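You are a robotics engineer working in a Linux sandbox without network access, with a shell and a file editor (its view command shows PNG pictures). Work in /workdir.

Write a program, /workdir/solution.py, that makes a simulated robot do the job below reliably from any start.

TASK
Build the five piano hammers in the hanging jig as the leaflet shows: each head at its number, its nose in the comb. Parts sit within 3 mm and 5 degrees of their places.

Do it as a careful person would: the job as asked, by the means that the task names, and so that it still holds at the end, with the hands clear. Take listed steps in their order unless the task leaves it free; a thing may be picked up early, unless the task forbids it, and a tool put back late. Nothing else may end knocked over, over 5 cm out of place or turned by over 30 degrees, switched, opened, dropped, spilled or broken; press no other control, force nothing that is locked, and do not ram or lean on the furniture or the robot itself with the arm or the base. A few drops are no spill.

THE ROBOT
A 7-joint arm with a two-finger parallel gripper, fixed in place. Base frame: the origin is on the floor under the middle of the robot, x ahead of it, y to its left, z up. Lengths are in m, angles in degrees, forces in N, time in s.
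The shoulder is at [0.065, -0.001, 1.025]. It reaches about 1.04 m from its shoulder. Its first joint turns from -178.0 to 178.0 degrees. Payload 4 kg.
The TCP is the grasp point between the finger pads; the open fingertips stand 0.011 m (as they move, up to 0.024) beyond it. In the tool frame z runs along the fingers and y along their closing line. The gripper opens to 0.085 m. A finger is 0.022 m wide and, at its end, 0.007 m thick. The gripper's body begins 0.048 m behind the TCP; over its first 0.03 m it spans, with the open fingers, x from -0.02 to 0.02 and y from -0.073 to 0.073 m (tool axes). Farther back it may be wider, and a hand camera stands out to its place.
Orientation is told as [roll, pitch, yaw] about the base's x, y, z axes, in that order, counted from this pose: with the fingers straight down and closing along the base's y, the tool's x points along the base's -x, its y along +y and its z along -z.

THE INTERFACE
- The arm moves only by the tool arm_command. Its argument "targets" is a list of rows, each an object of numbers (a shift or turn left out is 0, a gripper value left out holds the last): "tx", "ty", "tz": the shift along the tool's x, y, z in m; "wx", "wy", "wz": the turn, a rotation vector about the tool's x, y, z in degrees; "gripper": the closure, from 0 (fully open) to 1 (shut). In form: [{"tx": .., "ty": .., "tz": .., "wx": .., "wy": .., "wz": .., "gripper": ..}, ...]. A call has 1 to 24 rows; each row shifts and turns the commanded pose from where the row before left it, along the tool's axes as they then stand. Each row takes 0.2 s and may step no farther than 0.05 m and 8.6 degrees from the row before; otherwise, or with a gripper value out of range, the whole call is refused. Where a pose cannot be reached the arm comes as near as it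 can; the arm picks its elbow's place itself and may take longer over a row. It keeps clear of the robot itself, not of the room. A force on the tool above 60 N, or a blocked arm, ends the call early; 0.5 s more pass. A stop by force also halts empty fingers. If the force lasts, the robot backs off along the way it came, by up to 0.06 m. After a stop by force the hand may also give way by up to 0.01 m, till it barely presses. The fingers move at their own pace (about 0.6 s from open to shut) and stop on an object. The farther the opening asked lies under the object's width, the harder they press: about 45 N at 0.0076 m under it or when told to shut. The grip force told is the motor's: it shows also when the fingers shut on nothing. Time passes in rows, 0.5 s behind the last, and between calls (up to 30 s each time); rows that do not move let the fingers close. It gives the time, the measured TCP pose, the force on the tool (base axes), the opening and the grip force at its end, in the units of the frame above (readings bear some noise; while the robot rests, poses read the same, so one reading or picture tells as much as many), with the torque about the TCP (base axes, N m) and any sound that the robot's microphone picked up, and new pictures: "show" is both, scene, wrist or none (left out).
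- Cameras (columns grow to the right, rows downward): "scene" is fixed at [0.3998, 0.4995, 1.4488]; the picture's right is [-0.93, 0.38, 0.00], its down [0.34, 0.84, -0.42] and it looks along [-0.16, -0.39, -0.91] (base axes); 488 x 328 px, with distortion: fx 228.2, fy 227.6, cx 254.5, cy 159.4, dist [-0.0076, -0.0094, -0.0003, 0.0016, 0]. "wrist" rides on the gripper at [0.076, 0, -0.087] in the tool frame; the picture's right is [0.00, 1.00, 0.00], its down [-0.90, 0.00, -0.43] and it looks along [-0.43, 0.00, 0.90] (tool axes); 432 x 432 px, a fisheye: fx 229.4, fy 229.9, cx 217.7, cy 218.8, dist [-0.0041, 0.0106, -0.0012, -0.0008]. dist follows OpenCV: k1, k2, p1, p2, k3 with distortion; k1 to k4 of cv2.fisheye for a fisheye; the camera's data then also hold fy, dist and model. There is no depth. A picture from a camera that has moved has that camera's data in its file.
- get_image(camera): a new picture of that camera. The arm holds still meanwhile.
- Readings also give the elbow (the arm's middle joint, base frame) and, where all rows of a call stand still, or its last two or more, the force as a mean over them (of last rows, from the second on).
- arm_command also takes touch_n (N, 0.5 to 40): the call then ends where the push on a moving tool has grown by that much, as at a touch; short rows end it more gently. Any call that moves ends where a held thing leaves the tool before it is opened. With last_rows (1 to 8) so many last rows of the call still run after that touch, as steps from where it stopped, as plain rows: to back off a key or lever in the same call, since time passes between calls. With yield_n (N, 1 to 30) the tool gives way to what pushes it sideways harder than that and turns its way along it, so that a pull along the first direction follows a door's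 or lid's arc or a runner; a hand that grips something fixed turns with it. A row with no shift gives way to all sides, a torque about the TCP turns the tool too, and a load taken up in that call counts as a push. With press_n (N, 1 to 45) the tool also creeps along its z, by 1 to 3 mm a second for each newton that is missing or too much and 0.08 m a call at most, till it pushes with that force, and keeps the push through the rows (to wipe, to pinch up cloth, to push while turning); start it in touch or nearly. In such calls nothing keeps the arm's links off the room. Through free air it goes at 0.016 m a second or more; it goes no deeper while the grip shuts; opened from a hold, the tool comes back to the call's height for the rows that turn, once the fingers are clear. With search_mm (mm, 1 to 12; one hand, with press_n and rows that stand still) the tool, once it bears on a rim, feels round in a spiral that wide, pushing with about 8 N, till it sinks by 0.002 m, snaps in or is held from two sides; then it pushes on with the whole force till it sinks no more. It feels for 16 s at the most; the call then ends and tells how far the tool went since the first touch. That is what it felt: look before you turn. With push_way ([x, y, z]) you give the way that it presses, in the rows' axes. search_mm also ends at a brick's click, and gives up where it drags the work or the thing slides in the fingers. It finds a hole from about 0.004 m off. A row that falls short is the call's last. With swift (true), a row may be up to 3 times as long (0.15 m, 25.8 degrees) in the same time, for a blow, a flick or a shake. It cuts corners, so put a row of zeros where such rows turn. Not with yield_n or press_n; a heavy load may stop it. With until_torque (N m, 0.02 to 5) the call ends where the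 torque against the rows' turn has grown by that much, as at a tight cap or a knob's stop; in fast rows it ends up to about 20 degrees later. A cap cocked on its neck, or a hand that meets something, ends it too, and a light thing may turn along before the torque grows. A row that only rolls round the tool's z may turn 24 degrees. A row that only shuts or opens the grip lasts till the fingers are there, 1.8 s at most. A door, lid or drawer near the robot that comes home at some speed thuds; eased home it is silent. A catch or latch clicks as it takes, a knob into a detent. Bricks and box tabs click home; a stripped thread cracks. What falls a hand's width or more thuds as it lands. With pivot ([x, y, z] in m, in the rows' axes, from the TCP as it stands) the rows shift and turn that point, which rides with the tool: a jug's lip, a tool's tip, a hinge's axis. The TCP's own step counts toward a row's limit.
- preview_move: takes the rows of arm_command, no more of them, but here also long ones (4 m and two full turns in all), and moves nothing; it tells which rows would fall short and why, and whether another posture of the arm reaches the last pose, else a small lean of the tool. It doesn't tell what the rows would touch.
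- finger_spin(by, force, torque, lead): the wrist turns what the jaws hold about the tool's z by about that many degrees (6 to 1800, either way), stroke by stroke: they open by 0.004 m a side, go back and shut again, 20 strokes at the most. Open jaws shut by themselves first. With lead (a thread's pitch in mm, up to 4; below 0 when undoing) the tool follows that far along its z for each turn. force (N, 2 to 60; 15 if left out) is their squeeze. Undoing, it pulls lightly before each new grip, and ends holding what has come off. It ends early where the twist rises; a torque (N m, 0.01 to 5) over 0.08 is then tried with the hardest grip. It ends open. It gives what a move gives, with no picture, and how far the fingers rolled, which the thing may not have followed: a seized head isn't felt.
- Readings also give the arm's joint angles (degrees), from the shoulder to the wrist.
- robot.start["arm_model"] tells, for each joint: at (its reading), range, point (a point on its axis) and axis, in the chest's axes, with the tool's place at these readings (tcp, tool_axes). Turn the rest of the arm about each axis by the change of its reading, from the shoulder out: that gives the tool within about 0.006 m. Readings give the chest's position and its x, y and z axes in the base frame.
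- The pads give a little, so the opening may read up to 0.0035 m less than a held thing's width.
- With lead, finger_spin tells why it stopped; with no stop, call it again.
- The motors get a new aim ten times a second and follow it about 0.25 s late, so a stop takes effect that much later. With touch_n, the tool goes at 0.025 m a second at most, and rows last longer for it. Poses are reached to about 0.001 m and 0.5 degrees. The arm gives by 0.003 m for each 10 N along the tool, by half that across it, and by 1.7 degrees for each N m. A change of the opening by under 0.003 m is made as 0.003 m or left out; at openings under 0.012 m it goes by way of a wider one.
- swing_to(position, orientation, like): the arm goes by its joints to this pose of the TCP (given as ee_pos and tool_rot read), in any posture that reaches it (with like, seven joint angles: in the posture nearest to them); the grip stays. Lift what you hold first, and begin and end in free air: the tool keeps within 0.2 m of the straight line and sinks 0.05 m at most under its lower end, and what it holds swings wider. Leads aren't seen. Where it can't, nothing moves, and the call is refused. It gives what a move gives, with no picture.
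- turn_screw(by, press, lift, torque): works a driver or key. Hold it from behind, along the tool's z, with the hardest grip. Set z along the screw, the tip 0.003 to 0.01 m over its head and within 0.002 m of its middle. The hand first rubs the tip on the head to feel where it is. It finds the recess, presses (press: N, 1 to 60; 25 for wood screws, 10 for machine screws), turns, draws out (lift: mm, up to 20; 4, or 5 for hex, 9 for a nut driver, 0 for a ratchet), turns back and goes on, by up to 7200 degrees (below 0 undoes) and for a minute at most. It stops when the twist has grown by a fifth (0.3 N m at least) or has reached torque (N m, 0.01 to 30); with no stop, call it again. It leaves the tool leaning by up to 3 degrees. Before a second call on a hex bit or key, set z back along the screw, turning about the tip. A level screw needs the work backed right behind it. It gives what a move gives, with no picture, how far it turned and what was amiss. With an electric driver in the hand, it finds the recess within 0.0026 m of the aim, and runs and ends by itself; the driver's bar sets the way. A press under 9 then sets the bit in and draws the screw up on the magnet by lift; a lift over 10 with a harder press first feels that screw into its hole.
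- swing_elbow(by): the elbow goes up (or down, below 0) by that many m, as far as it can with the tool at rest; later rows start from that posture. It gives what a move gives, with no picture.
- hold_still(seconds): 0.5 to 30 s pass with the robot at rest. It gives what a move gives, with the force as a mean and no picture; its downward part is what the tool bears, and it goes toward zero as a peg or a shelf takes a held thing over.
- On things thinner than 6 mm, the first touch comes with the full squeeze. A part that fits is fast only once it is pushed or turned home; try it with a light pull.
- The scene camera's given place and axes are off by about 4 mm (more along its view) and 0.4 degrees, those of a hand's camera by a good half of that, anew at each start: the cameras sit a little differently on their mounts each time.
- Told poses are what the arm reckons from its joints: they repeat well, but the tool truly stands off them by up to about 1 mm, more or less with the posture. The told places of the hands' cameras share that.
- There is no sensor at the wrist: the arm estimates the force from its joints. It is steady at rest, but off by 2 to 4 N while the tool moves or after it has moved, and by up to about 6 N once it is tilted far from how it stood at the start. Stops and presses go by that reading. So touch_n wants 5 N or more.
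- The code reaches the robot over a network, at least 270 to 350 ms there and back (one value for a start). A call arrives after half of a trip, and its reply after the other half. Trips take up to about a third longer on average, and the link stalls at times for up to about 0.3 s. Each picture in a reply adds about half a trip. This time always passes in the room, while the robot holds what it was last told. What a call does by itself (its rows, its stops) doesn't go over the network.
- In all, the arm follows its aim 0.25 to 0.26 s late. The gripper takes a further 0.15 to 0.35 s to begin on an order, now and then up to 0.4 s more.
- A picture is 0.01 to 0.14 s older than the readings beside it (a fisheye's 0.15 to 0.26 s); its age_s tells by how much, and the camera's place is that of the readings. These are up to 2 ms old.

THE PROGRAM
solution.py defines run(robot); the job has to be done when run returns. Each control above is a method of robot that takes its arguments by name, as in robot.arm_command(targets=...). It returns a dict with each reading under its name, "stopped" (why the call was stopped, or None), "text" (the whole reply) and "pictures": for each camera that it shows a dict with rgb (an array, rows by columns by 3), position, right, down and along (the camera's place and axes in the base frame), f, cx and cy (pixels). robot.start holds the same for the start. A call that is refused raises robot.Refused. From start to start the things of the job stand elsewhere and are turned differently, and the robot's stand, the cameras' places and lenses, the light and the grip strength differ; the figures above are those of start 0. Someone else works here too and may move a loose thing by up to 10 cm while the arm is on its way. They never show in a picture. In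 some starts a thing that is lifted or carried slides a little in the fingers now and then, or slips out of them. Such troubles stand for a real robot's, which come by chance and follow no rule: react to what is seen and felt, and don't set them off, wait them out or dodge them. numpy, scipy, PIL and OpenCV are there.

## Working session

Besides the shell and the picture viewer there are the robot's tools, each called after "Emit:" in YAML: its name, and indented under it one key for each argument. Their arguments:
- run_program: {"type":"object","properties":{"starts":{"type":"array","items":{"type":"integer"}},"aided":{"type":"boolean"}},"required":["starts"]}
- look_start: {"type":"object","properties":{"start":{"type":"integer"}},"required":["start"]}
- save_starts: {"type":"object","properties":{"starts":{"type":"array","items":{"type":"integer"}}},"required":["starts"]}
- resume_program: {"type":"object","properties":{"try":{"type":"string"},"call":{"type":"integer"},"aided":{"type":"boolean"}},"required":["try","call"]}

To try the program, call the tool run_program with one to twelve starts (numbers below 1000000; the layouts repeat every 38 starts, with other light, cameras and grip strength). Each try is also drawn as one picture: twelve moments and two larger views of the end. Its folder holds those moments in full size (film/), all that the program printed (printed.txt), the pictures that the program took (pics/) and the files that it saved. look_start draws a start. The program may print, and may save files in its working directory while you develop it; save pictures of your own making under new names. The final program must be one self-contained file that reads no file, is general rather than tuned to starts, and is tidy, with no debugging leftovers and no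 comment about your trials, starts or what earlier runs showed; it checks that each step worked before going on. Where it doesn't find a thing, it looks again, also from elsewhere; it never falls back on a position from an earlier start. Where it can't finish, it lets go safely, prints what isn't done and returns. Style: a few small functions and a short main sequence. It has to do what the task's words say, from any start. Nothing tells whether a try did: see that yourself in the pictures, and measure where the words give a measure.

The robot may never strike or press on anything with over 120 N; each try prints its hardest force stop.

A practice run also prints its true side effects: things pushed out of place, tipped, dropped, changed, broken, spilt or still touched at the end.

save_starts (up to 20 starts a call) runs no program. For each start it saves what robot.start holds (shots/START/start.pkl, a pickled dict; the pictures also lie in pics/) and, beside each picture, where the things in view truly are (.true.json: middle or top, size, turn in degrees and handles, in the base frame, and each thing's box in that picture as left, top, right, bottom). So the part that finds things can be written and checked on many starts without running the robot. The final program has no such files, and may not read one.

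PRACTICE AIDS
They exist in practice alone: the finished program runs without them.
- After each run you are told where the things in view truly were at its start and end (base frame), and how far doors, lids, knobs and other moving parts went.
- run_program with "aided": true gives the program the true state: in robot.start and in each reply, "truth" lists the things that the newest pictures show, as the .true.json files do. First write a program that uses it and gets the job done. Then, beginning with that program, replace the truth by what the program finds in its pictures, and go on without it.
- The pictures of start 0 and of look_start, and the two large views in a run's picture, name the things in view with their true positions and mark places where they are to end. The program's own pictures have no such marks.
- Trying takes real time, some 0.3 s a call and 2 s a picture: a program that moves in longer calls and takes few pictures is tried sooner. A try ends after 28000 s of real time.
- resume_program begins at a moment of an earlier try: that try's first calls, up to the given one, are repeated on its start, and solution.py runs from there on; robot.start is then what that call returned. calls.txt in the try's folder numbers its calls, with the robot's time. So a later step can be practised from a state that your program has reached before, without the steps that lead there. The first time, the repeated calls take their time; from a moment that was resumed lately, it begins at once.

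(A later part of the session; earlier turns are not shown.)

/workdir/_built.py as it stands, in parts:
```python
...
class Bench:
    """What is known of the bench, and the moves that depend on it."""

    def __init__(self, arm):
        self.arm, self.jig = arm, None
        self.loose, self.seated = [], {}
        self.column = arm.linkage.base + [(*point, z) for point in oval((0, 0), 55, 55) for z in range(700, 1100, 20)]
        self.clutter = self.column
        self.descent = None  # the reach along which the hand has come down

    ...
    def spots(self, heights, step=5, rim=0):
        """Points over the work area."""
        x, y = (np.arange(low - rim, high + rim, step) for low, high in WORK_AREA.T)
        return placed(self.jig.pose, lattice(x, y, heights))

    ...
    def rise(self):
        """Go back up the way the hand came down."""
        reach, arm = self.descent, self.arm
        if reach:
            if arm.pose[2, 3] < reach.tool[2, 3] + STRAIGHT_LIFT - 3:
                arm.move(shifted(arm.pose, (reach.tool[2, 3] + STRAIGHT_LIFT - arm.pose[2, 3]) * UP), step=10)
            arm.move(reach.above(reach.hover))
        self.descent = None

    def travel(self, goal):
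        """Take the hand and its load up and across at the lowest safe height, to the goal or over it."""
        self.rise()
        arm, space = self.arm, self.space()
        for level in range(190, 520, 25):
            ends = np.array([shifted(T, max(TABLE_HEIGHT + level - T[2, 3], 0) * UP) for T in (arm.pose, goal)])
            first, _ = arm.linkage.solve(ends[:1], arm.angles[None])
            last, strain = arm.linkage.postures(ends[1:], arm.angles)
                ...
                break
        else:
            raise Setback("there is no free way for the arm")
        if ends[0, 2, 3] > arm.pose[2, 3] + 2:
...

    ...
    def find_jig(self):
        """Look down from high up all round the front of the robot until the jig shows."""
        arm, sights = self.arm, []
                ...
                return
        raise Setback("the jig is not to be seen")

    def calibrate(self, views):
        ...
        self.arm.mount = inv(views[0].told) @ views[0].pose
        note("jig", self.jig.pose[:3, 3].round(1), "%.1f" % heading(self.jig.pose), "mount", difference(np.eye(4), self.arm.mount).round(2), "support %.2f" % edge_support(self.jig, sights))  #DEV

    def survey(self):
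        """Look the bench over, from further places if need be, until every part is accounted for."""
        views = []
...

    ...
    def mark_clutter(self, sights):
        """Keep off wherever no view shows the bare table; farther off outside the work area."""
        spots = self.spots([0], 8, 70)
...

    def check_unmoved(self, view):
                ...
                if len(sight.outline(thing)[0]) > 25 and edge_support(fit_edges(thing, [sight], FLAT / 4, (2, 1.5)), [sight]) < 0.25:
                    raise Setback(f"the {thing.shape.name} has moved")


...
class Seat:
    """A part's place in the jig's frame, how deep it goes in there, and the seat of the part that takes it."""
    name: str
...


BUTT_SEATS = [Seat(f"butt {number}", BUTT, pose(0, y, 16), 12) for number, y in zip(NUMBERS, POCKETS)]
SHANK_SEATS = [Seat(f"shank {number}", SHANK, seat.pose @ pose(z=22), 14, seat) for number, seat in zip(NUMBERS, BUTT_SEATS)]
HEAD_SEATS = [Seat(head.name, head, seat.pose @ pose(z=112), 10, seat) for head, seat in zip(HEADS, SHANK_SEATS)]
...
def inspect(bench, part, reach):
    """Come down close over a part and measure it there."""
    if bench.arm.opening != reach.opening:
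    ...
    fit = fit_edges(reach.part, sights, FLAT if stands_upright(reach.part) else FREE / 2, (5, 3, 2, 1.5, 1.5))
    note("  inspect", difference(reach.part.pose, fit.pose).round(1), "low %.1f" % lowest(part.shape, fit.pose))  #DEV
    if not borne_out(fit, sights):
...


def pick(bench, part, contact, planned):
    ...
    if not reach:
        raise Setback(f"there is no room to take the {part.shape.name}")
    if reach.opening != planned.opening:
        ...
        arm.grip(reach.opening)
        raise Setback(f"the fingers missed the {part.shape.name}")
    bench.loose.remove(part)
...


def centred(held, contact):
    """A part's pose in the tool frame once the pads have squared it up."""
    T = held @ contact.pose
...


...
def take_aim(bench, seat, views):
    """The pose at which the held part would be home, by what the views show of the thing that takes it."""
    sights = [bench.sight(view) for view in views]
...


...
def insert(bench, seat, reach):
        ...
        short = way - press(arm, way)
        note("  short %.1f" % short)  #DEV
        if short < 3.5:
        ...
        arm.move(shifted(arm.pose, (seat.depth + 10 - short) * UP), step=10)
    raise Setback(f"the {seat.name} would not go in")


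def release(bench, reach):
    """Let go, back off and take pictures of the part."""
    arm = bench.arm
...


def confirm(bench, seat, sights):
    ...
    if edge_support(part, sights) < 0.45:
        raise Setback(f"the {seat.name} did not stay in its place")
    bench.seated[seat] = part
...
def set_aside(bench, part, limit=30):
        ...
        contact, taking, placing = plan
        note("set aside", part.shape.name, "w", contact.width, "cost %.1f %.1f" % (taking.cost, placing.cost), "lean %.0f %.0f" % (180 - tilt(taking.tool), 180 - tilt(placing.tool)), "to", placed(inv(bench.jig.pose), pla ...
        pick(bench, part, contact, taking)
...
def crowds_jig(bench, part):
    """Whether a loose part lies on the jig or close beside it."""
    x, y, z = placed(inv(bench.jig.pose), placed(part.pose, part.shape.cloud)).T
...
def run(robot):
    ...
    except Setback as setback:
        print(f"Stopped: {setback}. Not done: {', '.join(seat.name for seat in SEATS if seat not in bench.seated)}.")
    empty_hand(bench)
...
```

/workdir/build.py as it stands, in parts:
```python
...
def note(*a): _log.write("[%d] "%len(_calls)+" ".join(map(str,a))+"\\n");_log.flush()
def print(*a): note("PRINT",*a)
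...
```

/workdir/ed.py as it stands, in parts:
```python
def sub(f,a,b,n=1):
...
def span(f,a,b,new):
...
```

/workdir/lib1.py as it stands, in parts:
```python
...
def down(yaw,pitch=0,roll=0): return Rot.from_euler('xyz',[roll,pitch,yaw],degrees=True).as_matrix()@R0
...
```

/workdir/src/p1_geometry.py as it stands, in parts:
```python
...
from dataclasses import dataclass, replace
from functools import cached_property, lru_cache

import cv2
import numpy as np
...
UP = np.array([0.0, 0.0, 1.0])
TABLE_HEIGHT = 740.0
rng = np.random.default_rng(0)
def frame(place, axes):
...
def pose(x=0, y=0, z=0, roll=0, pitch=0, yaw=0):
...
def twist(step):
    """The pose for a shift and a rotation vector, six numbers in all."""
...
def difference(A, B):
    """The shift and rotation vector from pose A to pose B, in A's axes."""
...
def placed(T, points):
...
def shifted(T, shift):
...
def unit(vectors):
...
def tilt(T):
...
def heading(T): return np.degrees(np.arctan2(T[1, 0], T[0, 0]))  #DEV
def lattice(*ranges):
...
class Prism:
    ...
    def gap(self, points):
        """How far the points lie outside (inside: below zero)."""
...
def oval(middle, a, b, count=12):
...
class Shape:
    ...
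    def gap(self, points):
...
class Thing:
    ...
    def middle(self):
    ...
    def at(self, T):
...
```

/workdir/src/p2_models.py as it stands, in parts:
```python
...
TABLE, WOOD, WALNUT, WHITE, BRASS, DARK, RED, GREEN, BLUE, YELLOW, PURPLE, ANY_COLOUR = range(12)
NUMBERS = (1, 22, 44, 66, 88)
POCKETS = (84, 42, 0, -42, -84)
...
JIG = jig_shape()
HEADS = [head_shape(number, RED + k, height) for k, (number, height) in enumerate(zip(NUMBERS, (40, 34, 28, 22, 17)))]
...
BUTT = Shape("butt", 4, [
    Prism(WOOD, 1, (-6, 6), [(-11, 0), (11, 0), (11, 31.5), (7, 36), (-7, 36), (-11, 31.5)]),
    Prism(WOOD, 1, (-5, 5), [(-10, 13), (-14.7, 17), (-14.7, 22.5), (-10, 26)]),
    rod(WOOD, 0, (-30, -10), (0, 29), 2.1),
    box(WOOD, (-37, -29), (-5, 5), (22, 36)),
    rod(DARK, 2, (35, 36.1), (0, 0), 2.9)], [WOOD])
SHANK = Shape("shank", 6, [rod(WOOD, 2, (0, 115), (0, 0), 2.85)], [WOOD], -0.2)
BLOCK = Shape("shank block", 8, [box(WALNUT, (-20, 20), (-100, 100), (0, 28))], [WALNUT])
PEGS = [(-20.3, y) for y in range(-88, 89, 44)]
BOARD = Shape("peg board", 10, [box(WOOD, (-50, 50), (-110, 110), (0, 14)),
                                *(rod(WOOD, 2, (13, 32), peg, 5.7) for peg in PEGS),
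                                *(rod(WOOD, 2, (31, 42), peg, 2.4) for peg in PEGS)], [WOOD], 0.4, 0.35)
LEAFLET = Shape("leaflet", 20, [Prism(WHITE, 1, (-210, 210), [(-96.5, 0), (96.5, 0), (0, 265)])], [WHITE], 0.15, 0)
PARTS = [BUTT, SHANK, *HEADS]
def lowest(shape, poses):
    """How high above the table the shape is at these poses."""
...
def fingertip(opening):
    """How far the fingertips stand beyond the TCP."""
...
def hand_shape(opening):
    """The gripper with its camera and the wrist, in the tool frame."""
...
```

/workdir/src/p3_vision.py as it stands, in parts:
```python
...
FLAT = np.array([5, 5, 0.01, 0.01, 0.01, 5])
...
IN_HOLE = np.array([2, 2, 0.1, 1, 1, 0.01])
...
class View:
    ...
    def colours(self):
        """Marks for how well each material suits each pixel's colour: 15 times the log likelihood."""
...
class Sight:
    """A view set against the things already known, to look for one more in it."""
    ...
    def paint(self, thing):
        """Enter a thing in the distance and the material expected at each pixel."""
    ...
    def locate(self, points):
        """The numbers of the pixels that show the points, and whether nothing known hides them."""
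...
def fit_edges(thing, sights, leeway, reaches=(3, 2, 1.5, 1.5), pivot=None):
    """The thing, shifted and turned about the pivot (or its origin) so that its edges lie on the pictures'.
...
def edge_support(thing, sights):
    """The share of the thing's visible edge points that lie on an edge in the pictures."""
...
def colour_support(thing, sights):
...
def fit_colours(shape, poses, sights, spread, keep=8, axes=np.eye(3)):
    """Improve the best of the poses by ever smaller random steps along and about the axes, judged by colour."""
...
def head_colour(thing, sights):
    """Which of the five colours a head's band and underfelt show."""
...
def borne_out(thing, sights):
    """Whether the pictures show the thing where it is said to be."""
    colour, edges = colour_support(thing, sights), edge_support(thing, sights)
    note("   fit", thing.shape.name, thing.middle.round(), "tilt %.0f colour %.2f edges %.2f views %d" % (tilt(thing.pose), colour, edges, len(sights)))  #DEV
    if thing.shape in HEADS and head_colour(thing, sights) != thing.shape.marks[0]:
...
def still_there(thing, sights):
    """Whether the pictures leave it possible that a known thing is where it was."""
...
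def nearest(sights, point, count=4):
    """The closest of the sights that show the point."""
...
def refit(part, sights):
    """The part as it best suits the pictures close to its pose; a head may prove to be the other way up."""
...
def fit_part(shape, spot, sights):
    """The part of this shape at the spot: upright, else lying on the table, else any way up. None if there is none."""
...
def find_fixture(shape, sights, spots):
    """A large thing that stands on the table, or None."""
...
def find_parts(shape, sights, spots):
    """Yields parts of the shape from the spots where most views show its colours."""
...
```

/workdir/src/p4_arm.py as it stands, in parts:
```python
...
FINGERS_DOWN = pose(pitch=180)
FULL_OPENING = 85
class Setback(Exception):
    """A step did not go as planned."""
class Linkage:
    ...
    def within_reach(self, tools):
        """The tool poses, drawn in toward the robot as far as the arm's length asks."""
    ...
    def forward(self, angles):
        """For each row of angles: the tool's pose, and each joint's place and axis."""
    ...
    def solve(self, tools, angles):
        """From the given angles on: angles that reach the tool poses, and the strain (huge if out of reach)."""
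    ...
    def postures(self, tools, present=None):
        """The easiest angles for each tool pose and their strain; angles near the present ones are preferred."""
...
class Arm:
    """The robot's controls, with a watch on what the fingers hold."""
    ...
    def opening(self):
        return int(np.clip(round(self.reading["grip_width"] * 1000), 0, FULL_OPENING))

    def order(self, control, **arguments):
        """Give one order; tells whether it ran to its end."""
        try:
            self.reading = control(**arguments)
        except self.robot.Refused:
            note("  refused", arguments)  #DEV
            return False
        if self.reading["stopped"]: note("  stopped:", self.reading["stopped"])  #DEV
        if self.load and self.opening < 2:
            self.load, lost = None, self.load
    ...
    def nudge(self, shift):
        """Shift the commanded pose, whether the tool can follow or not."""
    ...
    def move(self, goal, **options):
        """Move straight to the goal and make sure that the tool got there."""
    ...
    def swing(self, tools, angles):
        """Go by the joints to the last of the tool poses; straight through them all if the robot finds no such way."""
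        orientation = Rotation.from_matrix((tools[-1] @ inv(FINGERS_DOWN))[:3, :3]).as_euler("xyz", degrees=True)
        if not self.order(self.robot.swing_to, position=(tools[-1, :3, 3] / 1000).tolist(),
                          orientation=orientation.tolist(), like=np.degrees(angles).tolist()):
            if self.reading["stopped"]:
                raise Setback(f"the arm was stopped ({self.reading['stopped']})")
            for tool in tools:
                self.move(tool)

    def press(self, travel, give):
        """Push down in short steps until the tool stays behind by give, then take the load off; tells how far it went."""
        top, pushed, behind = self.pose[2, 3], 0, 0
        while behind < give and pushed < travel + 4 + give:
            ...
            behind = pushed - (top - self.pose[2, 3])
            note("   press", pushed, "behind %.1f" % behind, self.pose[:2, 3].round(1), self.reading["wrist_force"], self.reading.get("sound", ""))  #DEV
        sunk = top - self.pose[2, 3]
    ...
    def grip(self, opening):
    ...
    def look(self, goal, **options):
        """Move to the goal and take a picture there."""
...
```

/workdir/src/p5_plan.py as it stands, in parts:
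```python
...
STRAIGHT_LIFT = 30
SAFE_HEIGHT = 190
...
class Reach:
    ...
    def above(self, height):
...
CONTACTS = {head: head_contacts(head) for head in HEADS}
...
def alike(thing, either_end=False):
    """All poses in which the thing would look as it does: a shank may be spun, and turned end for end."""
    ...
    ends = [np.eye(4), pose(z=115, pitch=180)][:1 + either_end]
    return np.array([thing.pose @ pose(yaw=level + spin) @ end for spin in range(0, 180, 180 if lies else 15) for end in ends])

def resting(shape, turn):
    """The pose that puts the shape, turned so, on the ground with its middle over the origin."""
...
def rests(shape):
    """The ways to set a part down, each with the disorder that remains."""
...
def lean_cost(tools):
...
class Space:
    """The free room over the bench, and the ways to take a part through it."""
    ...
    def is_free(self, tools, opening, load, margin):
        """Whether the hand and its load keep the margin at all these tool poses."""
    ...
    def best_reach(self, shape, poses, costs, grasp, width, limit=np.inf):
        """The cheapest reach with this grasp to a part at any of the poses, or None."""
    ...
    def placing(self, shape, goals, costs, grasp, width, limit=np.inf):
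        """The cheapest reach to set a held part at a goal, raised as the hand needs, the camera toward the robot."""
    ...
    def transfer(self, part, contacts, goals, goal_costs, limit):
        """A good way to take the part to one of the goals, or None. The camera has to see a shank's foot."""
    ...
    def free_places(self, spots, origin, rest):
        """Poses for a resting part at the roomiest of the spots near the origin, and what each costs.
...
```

```bash
cd /workdir; python - <<'E'
from ed import *
sub('p5_plan.py','for spin in range(0, 180, 180 if lies else 15) for end in ends])','for spin in range(0, 360, 360 if lies else 30) for end in ends])')
sub('p4_arm.py','''        try:
            self.reading = control(**arguments)
        except self.robot.Refused:
            note("  refused", arguments)  #DEV
            return False
''','''        self.reading = control(**arguments)
''')
span('p4_arm.py','        if not self.order(self.robot.swing_to','    def press','''        try:
            if not self.order(self.robot.swing_to, position=(tools[-1, :3, 3] / 1000).tolist(),
                              orientation=orientation.tolist(), like=np.degrees(angles).tolist()):
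                raise Setback(f"the arm was stopped ({self.reading['stopped']})")
        except self.robot.Refused:
            note("  swing refused", np.degrees(angles).round(), self.reading["joint angles"])  #DEV
            for tool in tools:
                self.move(tool)

''')
E
cat > src/p6_bench.py <<'E'
# ---------------------------------------------------------------- knowing the bench

WORK_AREA = np.array([(-240, -360), (310, 360)])
# Where the TCP goes to look the bench over, in the jig's frame: place, pitch and yaw.
SURVEY = [(0, 0, 380, 0, 0), (-80, -170, 260, -10, 20), (-90, -200, 240, 0, -90), (130, -150, 290, 0, -90),
          (0, 40, 215, 0, -90), (-130, 100, 220, 0, -90), (-80, 170, 260, -10, -20), (-90, 200, 240, 0, 90),
          (130, 150, 290, 0, 90), (0, -40, 215, 0, 90), (-130, -100, 220, 0, 90)]
LOOKING_HEIGHT = 55


def on_board(board, shape, sights):
    """Yields the head if it hangs on one of the board's pegs."""
    for peg in PEGS:
        head = Thing(shape, board.pose @ pose(*peg, 39.5, pitch=3))
        near = nearest(sights, head.middle, 6)
        if colour_support(head, near) > -0.2 and head_colour(head, near) == shape.marks[0]:
            if borne_out(head := refit(head, near), near):
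                yield head


def in_block(block, sights):
    """Yields the shanks that stand in the block."""
    for y in range(-80, 81, 40):
        shank = Thing(SHANK, block.pose @ pose(0, y, 6))
        near = nearest(sights, shank.middle, 6)
        if borne_out(shank := fit_edges(shank, near, IN_HOLE / 2), near):
            yield shank


class Bench:
    """What is known of the bench, and the moves that depend on it."""

    def __init__(self, arm):
        self.arm, self.jig = arm, None
        self.loose, self.seated = [], {}
        self.column = arm.linkage.base + [(*point, z) for point in oval((0, 0), 55, 55) for z in range(700, 1100, 20)]
        self.clutter = self.column
        self.descent = None  # the reach along which the hand has come down

    def things(self, *but):
        return [thing for thing in (self.jig, *self.seated.values(), *self.loose) if thing and thing not in but]

    def space(self, *but):
        return Space(self.arm.linkage, self.things(*but), self.clutter)

    def spots(self, heights, step=5, rim=0):
        """Points over the work area."""
        x, y = (np.arange(low - rim, high + rim, step) for low, high in WORK_AREA.T)
        return placed(self.jig.pose, lattice(x, y, heights))

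    def sight(self, view, but=None):
        load = self.arm.load
        return Sight(view, self.things(but) + ([load.at(view.hand.pose @ load.pose)] if load and load is not but else []))

    def missing(self, shape):
        return (5 if shape in (BUTT, SHANK) else 1) > sum(thing.shape is shape for thing in self.things())

    def rise(self):
        """Go back up the way the hand came down."""
        reach, arm = self.descent, self.arm
        if reach:
            lift = reach.tool[2, 3] + STRAIGHT_LIFT - arm.pose[2, 3]
            if lift > 3:
                arm.move(shifted(arm.pose, lift * UP), step=10)
            arm.move(reach.top)
        self.descent = None

    def look_from(self, goal):
        """Take the hand and its load up and across at the lowest safe height, and a picture at the goal."""
        self.rise()
        arm, linkage, space = self.arm, self.arm.linkage, self.space()
        for level in TABLE_HEIGHT + np.arange(SAFE_HEIGHT, 520, 25):
            ends = linkage.within_reach(np.array([shifted(T, max(level - T[2, 3], 0) * UP) for T in (arm.pose, goal)]))
            first, _ = linkage.solve(ends[:1], arm.angles[None])
            last, strain = linkage.postures(ends[1:], arm.angles)
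            legs = int(abs((last - first) / (1, 1, 1.5, 1, 1.5, 1, 2.2)).max()) + 1
            angles = np.linspace(first[0], last[0], 16 * legs + 1)
            tools = linkage.forward(angles)[0]
            if strain < 20 and space.is_free(tools, arm.opening, arm.load, 18):
                break
        else:
            raise Setback("there is no free way for the arm")
        if norm(difference(arm.pose, ends[0])) > 2:
            arm.move(ends[0])
        for k in range(16, len(tools), 16):
            arm.swing(tools[k - 12:k + 1:4], angles[k])
        return arm.look(goal)

    def come_over(self, reach):
        """Go to the top of a reach and see that nothing below has moved."""
        view = self.look_from(reach.top)
        sight = self.sight(view)
        for thing in self.loose:
            if thing.shape is not LEAFLET and norm((thing.middle - reach.tool[:3, 3])[:2]) < 170 and not still_there(thing, [sight]):
                self.loose.remove(thing)
                raise Setback(f"the {thing.shape.name} has moved")
        self.descent = reach
        return view

    def views_below(self):
        """Pictures from looking height on the present reach, and from both sides of it where there is room."""
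        arm, space, tool = self.arm, self.space(), self.descent.above(LOOKING_HEIGHT)
        views = [arm.look(tool, step=25)]
        for side in (-1, 1):
            way = arm.linkage.within_reach(shifted(tool, np.outer([10, 20, 30], side * unit(tool[:3, 1] * (1, 1, 0)))))
            if space.is_free(way, arm.opening, arm.load, 6):
                views.append(arm.look(way[-1]))
        arm.move(tool)
        return views

    def views_over(self, spread):
        """Pictures of the whole work area, from places that are varied by the spread."""
        linkage, space, views = self.arm.linkage, self.space(), []
        for x, y, z, pitch, yaw in SURVEY:
            x, y, yaw = rng.uniform(-spread, spread, 3) + (x, y, yaw)
            goal = self.jig.pose @ pose(x, y, z, 0, pitch, yaw) @ FINGERS_DOWN
            goals = linkage.within_reach(shifted(goal, np.outer(range(0, 200, 15), UP)))
            goals = (goal for goal in goals[linkage.postures(goals)[1] < 10] if space.is_free([goal], FULL_OPENING, None, 20))
            views += map(self.look_from, islice(goals, 1))
        return views

    def find_jig(self):
        """Look down from high up all round the front of the robot until the jig shows."""
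        arm, base, sights = self.arm, self.arm.linkage.base, []
        arm.move(arm.linkage.within_reach(shifted(arm.pose, max(TABLE_HEIGHT + 410 - arm.pose[2, 3], 0) * UP)))
        spots = base + lattice(*[np.arange(-800, 800, 8)] * 2, [TABLE_HEIGHT + 28])
        spots = spots[abs(norm(spots[:, :2] - base[:2], axis=1) - 500) < 250]
        for bearing in sorted(range(-130, 71, 40), key=lambda bearing: abs(bearing - np.degrees(arm.angles[0]))):
            goal = pose(*base, yaw=bearing + rng.uniform(-5, 5)) @ pose(400, 0, TABLE_HEIGHT + 410, yaw=-30) @ FINGERS_DOWN
            sights.append(Sight(self.look_from(goal), []))
            if jig := find_fixture(JIG, sights[-2:], spots):
                return jig
        raise Setback("the jig is not to be seen")

    def calibrate(self):
        """Find the jig, and fit its place and the way the camera sits on the hand to views from all round."""
        self.jig = self.find_jig()
        unknown = lattice(range(-300, 500, 20), range(-500, 500, 20), [165])
        unknown[unknown[:, 0] > 200, 2] = 265
        self.clutter = np.vstack([self.column, placed(self.jig.pose, unknown)])
        views = self.views_over(0)
        sights = [Sight(view, []) for view in views]
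        self.jig = fit_edges(self.jig, sights, [*2 * FLAT, 2, 2, 4, 0.3, 0.3, 0.3], (8, 6, 5, 4, 3, 2, 1.5, 1.5))
        if not borne_out(self.jig, sights):
            raise Setback("the jig is not where it seemed to be")
        self.arm.mount = inv(views[0].told) @ views[0].pose
        note("jig", self.jig.pose[:3, 3].round(1), "%.1f" % heading(self.jig.pose), "mount", difference(np.eye(4), self.arm.mount).round(2), "support %.2f" % edge_support(self.jig, sights))  #DEV
        return views

    def survey(self):
        """Look the bench over, from further places if need be, until every part is accounted for."""
        self.rise()
        self.arm.grip(FULL_OPENING)
        views = self.calibrate() if np.allclose(self.arm.mount, np.eye(4)) else self.views_over(0)
        self.forget_moved(views)
        self.search(views, 0)
        for spread in (50, 80):
            if any(map(self.missing, PARTS)):
                views += self.views_over(spread)
                self.search(views, spread)

    def forget_moved(self, views):
        """Keep only the things that the views still show where they were."""
        sights = [self.sight(view) for view in views]
        gone = [thing for thing in self.things(self.jig) if not still_there(thing, nearest(sights, thing.middle + 15 * UP))]
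        for thing in gone: note("  gone", thing.shape.name, thing.middle.round())  #DEV
        self.loose = [thing for thing in self.loose if thing not in gone]
        self.seated = {seat: part for seat, part in self.seated.items() if part not in gone}

    def search(self, views, rim):
        """Find the things that are missing, and the clutter."""
        sights = [self.sight(view) for view in views]

        def enter(shape, finds):
            while self.missing(shape) and (thing := next(finds, None)):
                if shape not in PARTS or all(part.gap(thing.middle[None]) > 0 for part in self.things() if part.shape is shape):
                    note("  found", thing.shape.name, placed(inv(self.jig.pose), thing.middle[None])[0].round(), "tilt %.0f" % tilt(thing.pose))  #DEV
                    self.loose.append(thing)
                    for sight in sights:
                        sight.paint(thing)

        behind = placed(self.jig.pose, lattice(range(180, 400, 10), range(-200, 200, 10), [60]))
        for shape, spots in ((LEAFLET, behind), (BLOCK, self.spots([28], rim=rim)), (BOARD, self.spots([14], rim=rim))):
            if self.missing(shape):
                enter(shape, iter([find_fixture(shape, sights, spots)]))
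        holders = {thing.shape: thing for thing in self.loose}
        if BLOCK in holders:
            enter(SHANK, in_block(holders[BLOCK], sights))
        if BOARD in holders:
            for shape in HEADS:
                enter(shape, on_board(holders[BOARD], shape, sights))
        for shape in (*HEADS, BUTT, SHANK):
            enter(shape, find_parts(shape, sights, self.spots([4, 12, 22, 34], rim=rim)))
        self.mark_clutter(sights)

    def mark_clutter(self, sights):
        """Keep off wherever no view shows the bare table; farther off outside the work area."""
        spots = self.spots([0], 8, 70)
        where, seen = zip(*(sight.locate(spots) for sight in sights))
        bare = [sight.view.colours[TABLE].take(pixels) > -30 for sight, pixels in zip(sights, where)]
        spots = spots[np.any(seen, 0) & ~np.logical_and(seen, bare).any(0)]
        spots = spots[np.min([thing.gap(spots + 5 * UP) for thing in self.things()], 0) > 7]
        outside = spots[abs(placed(inv(self.jig.pose), spots)[:, 1]) > WORK_AREA[1, 1] + 40]
        self.clutter = np.vstack([self.column, spots + 5 * UP, spots + 16 * UP, outside + 50 * UP, outside + 90 * UP])


E
cat > src/p7_job.py <<'E'
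# ---------------------------------------------------------------- handling parts

# Where the further attempts at a hole aim: along and across the hand.
FURTHER_AIMS = [(0, 0), (0, 0), (1.5, 0), (-1.5, 0), (0, 1.3), (0, -1.3), (3, 0), (-3, 0)]


def inspect(bench, part, planned):
    """Come down close over a part and measure it there."""
    bench.rise()
    bench.arm.grip(planned.opening)
    sights = [bench.sight(view, part) for view in (bench.come_over(planned), *bench.views_below())]
    seen = refit(planned.part, sights)
    note("  inspect", difference(planned.part.pose, seen.pose).round(1), "low %.1f" % lowest(part.shape, seen.pose))  #DEV
    if not borne_out(seen, sights) or norm(difference(planned.part.pose, seen.pose)) > 12:
        bench.loose.remove(part)
        bench.loose += filter(None, [fit_part(part.shape, part.middle, sights)])
        raise Setback(f"the {part.shape.name} does not lie as it seemed to")
    height = lowest(part.shape, seen.pose)
    part.pose = shifted(seen.pose, -height * UP) if height < 1.5 else seen.pose


def centred(held, contact):
    """A part's pose in the tool frame once the pads have squared it up."""
    T = held @ contact.pose
    square = Rotation.align_vectors([(0, np.sign(T[1, 1]), 0)], [T[:3, 1]])[0].as_matrix()
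    return frame(T[:3, 3] * (1, 0, 1), square @ T[:3, :3]) @ inv(contact.pose)


def pick(bench, plan):
    """Take a part as planned and lift it clear. For a lying shank the fingertips first feel for the table."""
    arm, part, width = bench.arm, plan.part, plan.contact.width
    inspect(bench, part, plan.taking)
    tool = part.pose @ plan.taking.grasp
    tool = shifted(tool, max(0, 1 - lowest(hand_shape(round(width)), tool)) * UP)
    reach = bench.space(part).reach(part, inv(part.pose) @ tool, width)
    if not reach:
        raise Setback(f"there is no room to take the {part.shape.name}")
    if reach.opening != plan.taking.opening:
        arm.grip(reach.opening)
    bench.descent = reach
    for height in (STRAIGHT_LIFT, 4, 0):
        arm.move(reach.above(height), step=10, touch_n=10)
    if part.shape is SHANK and abs(tilt(part.pose) - 90) < 10:
        arm.press(0, 1)
    held = inv(arm.pose) @ part.pose
    note("  at", difference(arm.pose, tool).round(1))  #DEV
    arm.grip(0)
    note("  gripped", arm.reading["grip_width"], "force", arm.reading["wrist_force"])  #DEV
    if not -3.5 < arm.opening - width < 2.5:
        arm.grip(reach.opening)
        raise Setback(f"the fingers missed the {part.shape.name}")
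    bench.loose.remove(part)
    arm.load = part.at(centred(held, plan.contact))
    bench.rise()


def measure_load(bench, views):
    """Find how the part sits in the fingers now; it may have slid. It shows at the same pixels in all views."""
    load, tool = bench.arm.load, views[0].hand.pose
    sights = [bench.sight(view, load) for view in views]
    for sight in sights:
        sight.view = copy(sight.view)
        sight.view.pose = views[0].pose
    pads, guess = tool @ pose(z=fingertip(bench.arm.opening) - 8), load.at(tool @ load.pose)
    kept = fit_edges(guess, sights, (0.7, 0.3, 0.7, 0.3, 1, 0.3), pivot=pads)
    slides = pads @ twist(rng.normal(size=(400, 6)) * (3, 0, 4, 0, 15, 0)) @ inv(pads) @ guess.pose
    slid = fit_colours(load.shape, slides, sights, (2, 0, 2, 0, 4, 0), axes=tool[:3, :3])
    slid = fit_edges(slid, sights, (2, 0.3, 2, 0.3, 4, 0.3), (4, 3, 2, 1.5, 1.5), pivot=pads)
    best = slid if edge_support(slid, sights) > edge_support(kept, sights) + 0.1 else kept
    note("  load", difference(inv(guess.pose) @ pads, inv(kept.pose) @ pads).round(1), "%.2f" % edge_support(kept, sights), "SLID" if best is slid else "alt", difference(inv(guess.pose) @ pads, inv(slid.pose) @ pads).round(1), "%.2f" % edge_support(slid, sights))  #DEV
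    load.pose = inv(tool) @ best.pose


def bring_down(bench):
    """Bring the load to looking height, changing the reach if it has slid; gives the pictures from there."""
    arm = bench.arm
    for _ in range(3):
        views, planned = bench.views_below(), bench.descent
        measure_load(bench, views)
        if norm(difference(planned.grasp, inv(arm.load.pose))) < 5:
            return views
        reach = bench.space().best_reach(arm.load.shape, planned.part.pose[None], 0, inv(arm.load.pose), arm.opening)
        if not reach:
            break
        bench.descent = reach
    raise Setback(f"the {arm.load.shape.name} has slid too far in the fingers")


def take_aim(bench, seat, views):
    """The pose at which the held part would be home, by what the views show of the thing that takes it."""
    sights = [bench.sight(view) for view in views]
    jig = fit_edges(bench.jig, sights, (1, 1, 0.3, 0.01, 0.01, 0.3), (2, 1.5, 1.5))
    home = jig.pose @ seat.pose
    note("  jig", difference(bench.jig.pose, jig.pose).round(2), "%.2f" % edge_support(jig, sights))  #DEV
    if not seat.under:
        return home
    under = bench.seated[seat.under]
    leeway = (0.7, 0.7, 0.2, 0.5, 0.5, 2) if under.shape is BUTT else (0.5, 0.5, 0.2, 1.5, 1.5, 0.01)
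    under.pose = fit_edges(under, sights, leeway, (4, 3, 2, 1.5, 1.5)).pose
    off = difference(home, under.pose @ inv(seat.under.pose) @ seat.pose)
    note("  under", difference(jig.pose @ seat.under.pose, under.pose).round(2), "mouth", off[:3].round(2), "%.2f" % edge_support(under, sights))  #DEV
    return home @ pose(*off[:2], yaw=-off[1] if seat.shape in HEADS else 0)


def insert(bench, seat):
    """Push the held part into its seat, aiming anew after each miss.
    At last shift it toward the comb: the farther that way a hammer stands in its pocket, the less it leans."""
    arm, spin = bench.arm, inv(bench.jig.pose @ seat.pose) @ bench.descent.part.pose
    for aim in FURTHER_AIMS:
        views = bring_down(bench)
        views.append(arm.look(bench.descent.above(STRAIGHT_LIFT), step=15, touch_n=10))
        measure_load(bench, views)
        tool = take_aim(bench, seat, views) @ spin @ inv(arm.load.pose)
        across = unit(tool[:3, 1] * (1, 1, 0))
        tool = shifted(tool, aim[0] * np.cross(across, UP) + aim[1] * across)
        for height in (STRAIGHT_LIFT, seat.depth + 3):
            arm.move(shifted(tool, height * UP), step=10, touch_n=10)
        note("  at", difference(arm.pose, shifted(tool, (seat.depth + 3) * UP)).round(1))  #DEV
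        way = arm.pose[2, 3] - tool[2, 3]
        short = way - arm.press(way, 2.8)
        note("  short %.1f" % short)  #DEV
        if short < 3.5:
            arm.nudge(1.5 * bench.jig.pose[:3, 0])
            return
        if short > seat.depth - 2:
            arm.load.pose = inv(arm.pose) @ shifted(arm.pose @ arm.load.pose, (seat.depth - short) * UP)
        arm.move(shifted(tool, STRAIGHT_LIFT * UP), step=10)
    raise Setback(f"the {seat.name} would not go in")


def release(bench):
    """Let go, back off and take pictures of the part."""
    arm, reach = bench.arm, bench.descent
    arm.grip(reach.opening)
    reach.tool = arm.pose
    arm.move(reach.above(STRAIGHT_LIFT), step=15)
    return [bench.sight(view) for view in bench.views_below()]


def fit_in(bench, reach, seat):
    """Put the held part into its seat, let go and see that it stays there."""
    bench.come_over(reach)
    insert(bench, seat)
    sights, home = release(bench), bench.jig.pose @ seat.pose
    guess = Thing(seat.shape, home @ pose(2, pitch=3) if seat.shape in HEADS else home)
    part = fit_edges(guess, sights, (1.5, 1.5, 1, 2, 2, 0.01 if seat.shape is SHANK else 2), (5, 3, 2, 1.5, 1.5))
    note("  seated", difference(home, part.pose).round(1), "%.2f" % edge_support(part, sights))  #DEV
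    if edge_support(part, sights) < 0.45:
        raise Setback(f"the {seat.name} did not stay in its place")
    bench.seated[seat] = part


def set_down(bench, reach):
    """Lower the held part until it touches the table, let go and see how it came to rest."""
    arm, shape = bench.arm, reach.part.shape
    bench.come_over(reach)
    bring_down(bench)
    for height in (STRAIGHT_LIFT, 5):
        arm.move(shifted(reach.part.pose, height * UP) @ inv(arm.load.pose), step=10, touch_n=10)
    arm.press(5, 1)
    spots = reach.part.middle * (1, 1, 0) + lattice(range(-60, 61, 4), range(-60, 61, 4), TABLE_HEIGHT + np.array([4, 12, 22]))
    part = next(find_parts(shape, release(bench), spots), None)
    bench.loose += filter(None, [part])
    if not part or shape is not SHANK and abs(tilt(part.pose) - tilt(reach.part.pose)) > 30:
        raise Setback(f"the {shape.name} did not stay as it was put")
    part.disorder = int(tilt(part.pose) > 30)


def empty_hand(bench):
    """Go up, and put down on a free spot what is still in the fingers: upright, else lying, else as it is held."""
    bench.rise()
    arm, load, space = bench.arm, bench.arm.load, bench.space()
    if load:
        turns = [pose(pitch=pitch) @ FINGERS_DOWN @ load.pose for pitch in (-60, 60, 0)]
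        for rest in [rest for rest, _ in rests(load.shape)] + [resting(load.shape, turn) for turn in turns]:
            goals, costs = space.free_places(bench.spots([0], 15, -70), arm.pose[:3, 3], rest)
            if reach := space.placing(load.shape, goals, costs + lean_cost(rest @ inv(load.pose)), inv(load.pose), arm.opening):
                return set_down(bench, reach)
        raise Setback(f"there is no room to put the {load.shape.name} down")


# ---------------------------------------------------------------- the job

@dataclass(eq=False)
class Seat:
    """A part's place in the jig's frame, how deep it goes in there, and the seat of the part that takes it."""
    name: str
    shape: Shape
    pose: np.ndarray
    depth: float
    under: "Seat" = None


BUTT_SEATS = [Seat(f"butt {number}", BUTT, pose(0, y, 16), 12) for number, y in zip(NUMBERS, POCKETS)]
SHANK_SEATS = [Seat(f"shank {number}", SHANK, seat.pose @ pose(z=22), 14, seat) for number, seat in zip(NUMBERS, BUTT_SEATS)]
HEAD_SEATS = [Seat(head.name, head, seat.pose @ pose(z=112), 10, seat) for head, seat in zip(HEADS, SHANK_SEATS)]
SEATS = BUTT_SEATS + SHANK_SEATS + HEAD_SEATS
ROUNDS = 20


def best_move(bench, part, seat, limit, *ignored):
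    """The cheapest way on for a part: into the seat, or to a free spot where it is in less disorder.
    Gives the transfer and the seat that it fills, or None."""
    space, contacts, best = bench.space(part, *ignored), CONTACTS[part.shape], None
    if part.shape is seat.shape:
        goals = alike(Thing(seat.shape, bench.jig.pose @ seat.pose))
        if plan := space.transfer(part, contacts[:1], goals, np.zeros(len(goals)), limit):
            best, limit = (plan, seat), plan.placing.cost
    for rest, disorder in rests(part.shape):
        detour = 8 + 10 * disorder
        if disorder < part.disorder and detour < limit:
            goals, costs = space.free_places(bench.spots([0], 15, -70), part.middle, rest)
            if plan := space.transfer(part, contacts, goals, costs + detour, limit):
                best, limit = (plan, None), plan.placing.cost
    return best


def crowds_jig(bench, part):
    """Whether a loose part lies on the jig or close beside it."""
    x, y, z = placed(inv(bench.jig.pose), placed(part.pose, part.shape.cloud)).T
    return z.max() < 70 and np.hypot(x, np.maximum(abs(y) - POCKETS[0], 0)).min() < 85


def next_move(bench, seat):
    """What to do toward filling a seat: clear the jig, else move the seat's part, else a part that is in its way."""
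    loose = sorted((part for part in bench.loose if part.shape in PARTS), key=lambda part: norm(part.middle - bench.jig.middle))
    wanted = [part for part in loose if part.shape is seat.shape]
    crowding = [part for part in loose if crowds_jig(bench, part)]
    for parts, limit in ((crowding, 50), (wanted, 8), (wanted, 50)):
        for part in parts:
            if move := best_move(bench, part, seat, limit):
                return move
    for part in wanted:
        near = [other for other in loose if other is not part and norm(other.middle - part.middle) < 110]
        if best_move(bench, part, seat, 50, *near):
            for other in sorted(near, key=lambda other: norm(other.middle - part.middle)):
                if move := best_move(bench, other, seat, 50):
                    return move
        part.disorder = 2
    raise Setback(f"no part for {seat.name} is within reach")


def open_seats(bench):
    return [seat for seat in SEATS if seat not in bench.seated]


def build(bench):
    """Fill the open seats in the leaflet's order."""
    while seats := open_seats(bench):
        plan, seat = next_move(bench, seats[0])
        note("MOVE", plan.part.shape.name, "to", seat.name if seat else (placed(inv(bench.jig.pose), plan.placing.part.middle[None])[0].round(), "tilt %.0f" % tilt(plan.placing.part.pose)), "t", bench.arm.reading["t"], "w", plan.contact.width, "cost %.1f %.1f" % (plan.taking.cost, plan.placing.cost), "lean %.0f %.0f" % (180 - tilt(plan.taking.tool), 180 - tilt(plan.placing.tool)))  #DEV
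        pick(bench, plan)
        if seat:
            fit_in(bench, plan.placing, seat)
        else:
            set_down(bench, plan.placing)


def run(robot):
    bench = Bench(Arm(robot))
    for _ in range(ROUNDS):
        try:
            empty_hand(bench)
            bench.survey()
            if not open_seats(bench):
                print("All five hammers stand in the jig.")
                return
            build(bench)
        except (Setback, robot.Refused) as setback:
            print(f"Looking again, because {setback}.")
    with suppress(Setback, robot.Refused):
        empty_hand(bench)
    print("Not done:", ", ".join(seat.name for seat in open_seats(bench)) or "the last check")
E
python - <<'E'
from ed import *
sub('p1_geometry.py','from functools import cached_property, lru_cache\n','from functools import cached_property, lru_cache\nfrom itertools import islice\n')
E
python build.py final; python lint.py
cat > xs.py <<'E'

def run(robot):
    bench = Bench(Arm(robot))
    bench.calibrate()
E
python build.py xs.py
```

```text
unused local points in gap
unused local eye in entry
unused local rays in entry
unused local tooth in jig_shape
unused local shape in poll
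unused local spots in poll
unused local level in alike
unused local ends in alike
unused local tips in pad_spot
unused local rest in free_places
unused local but in things
unused local level in look_from
unused local sights in forget_moved
unused local gone in forget_moved
unused local bench in open_seats
unused globals ['BLUE', 'GREEN', 'Seat', 'YELLOW', 'head_contacts', 'head_shape', 'run']
longest 133 lines 1481
```

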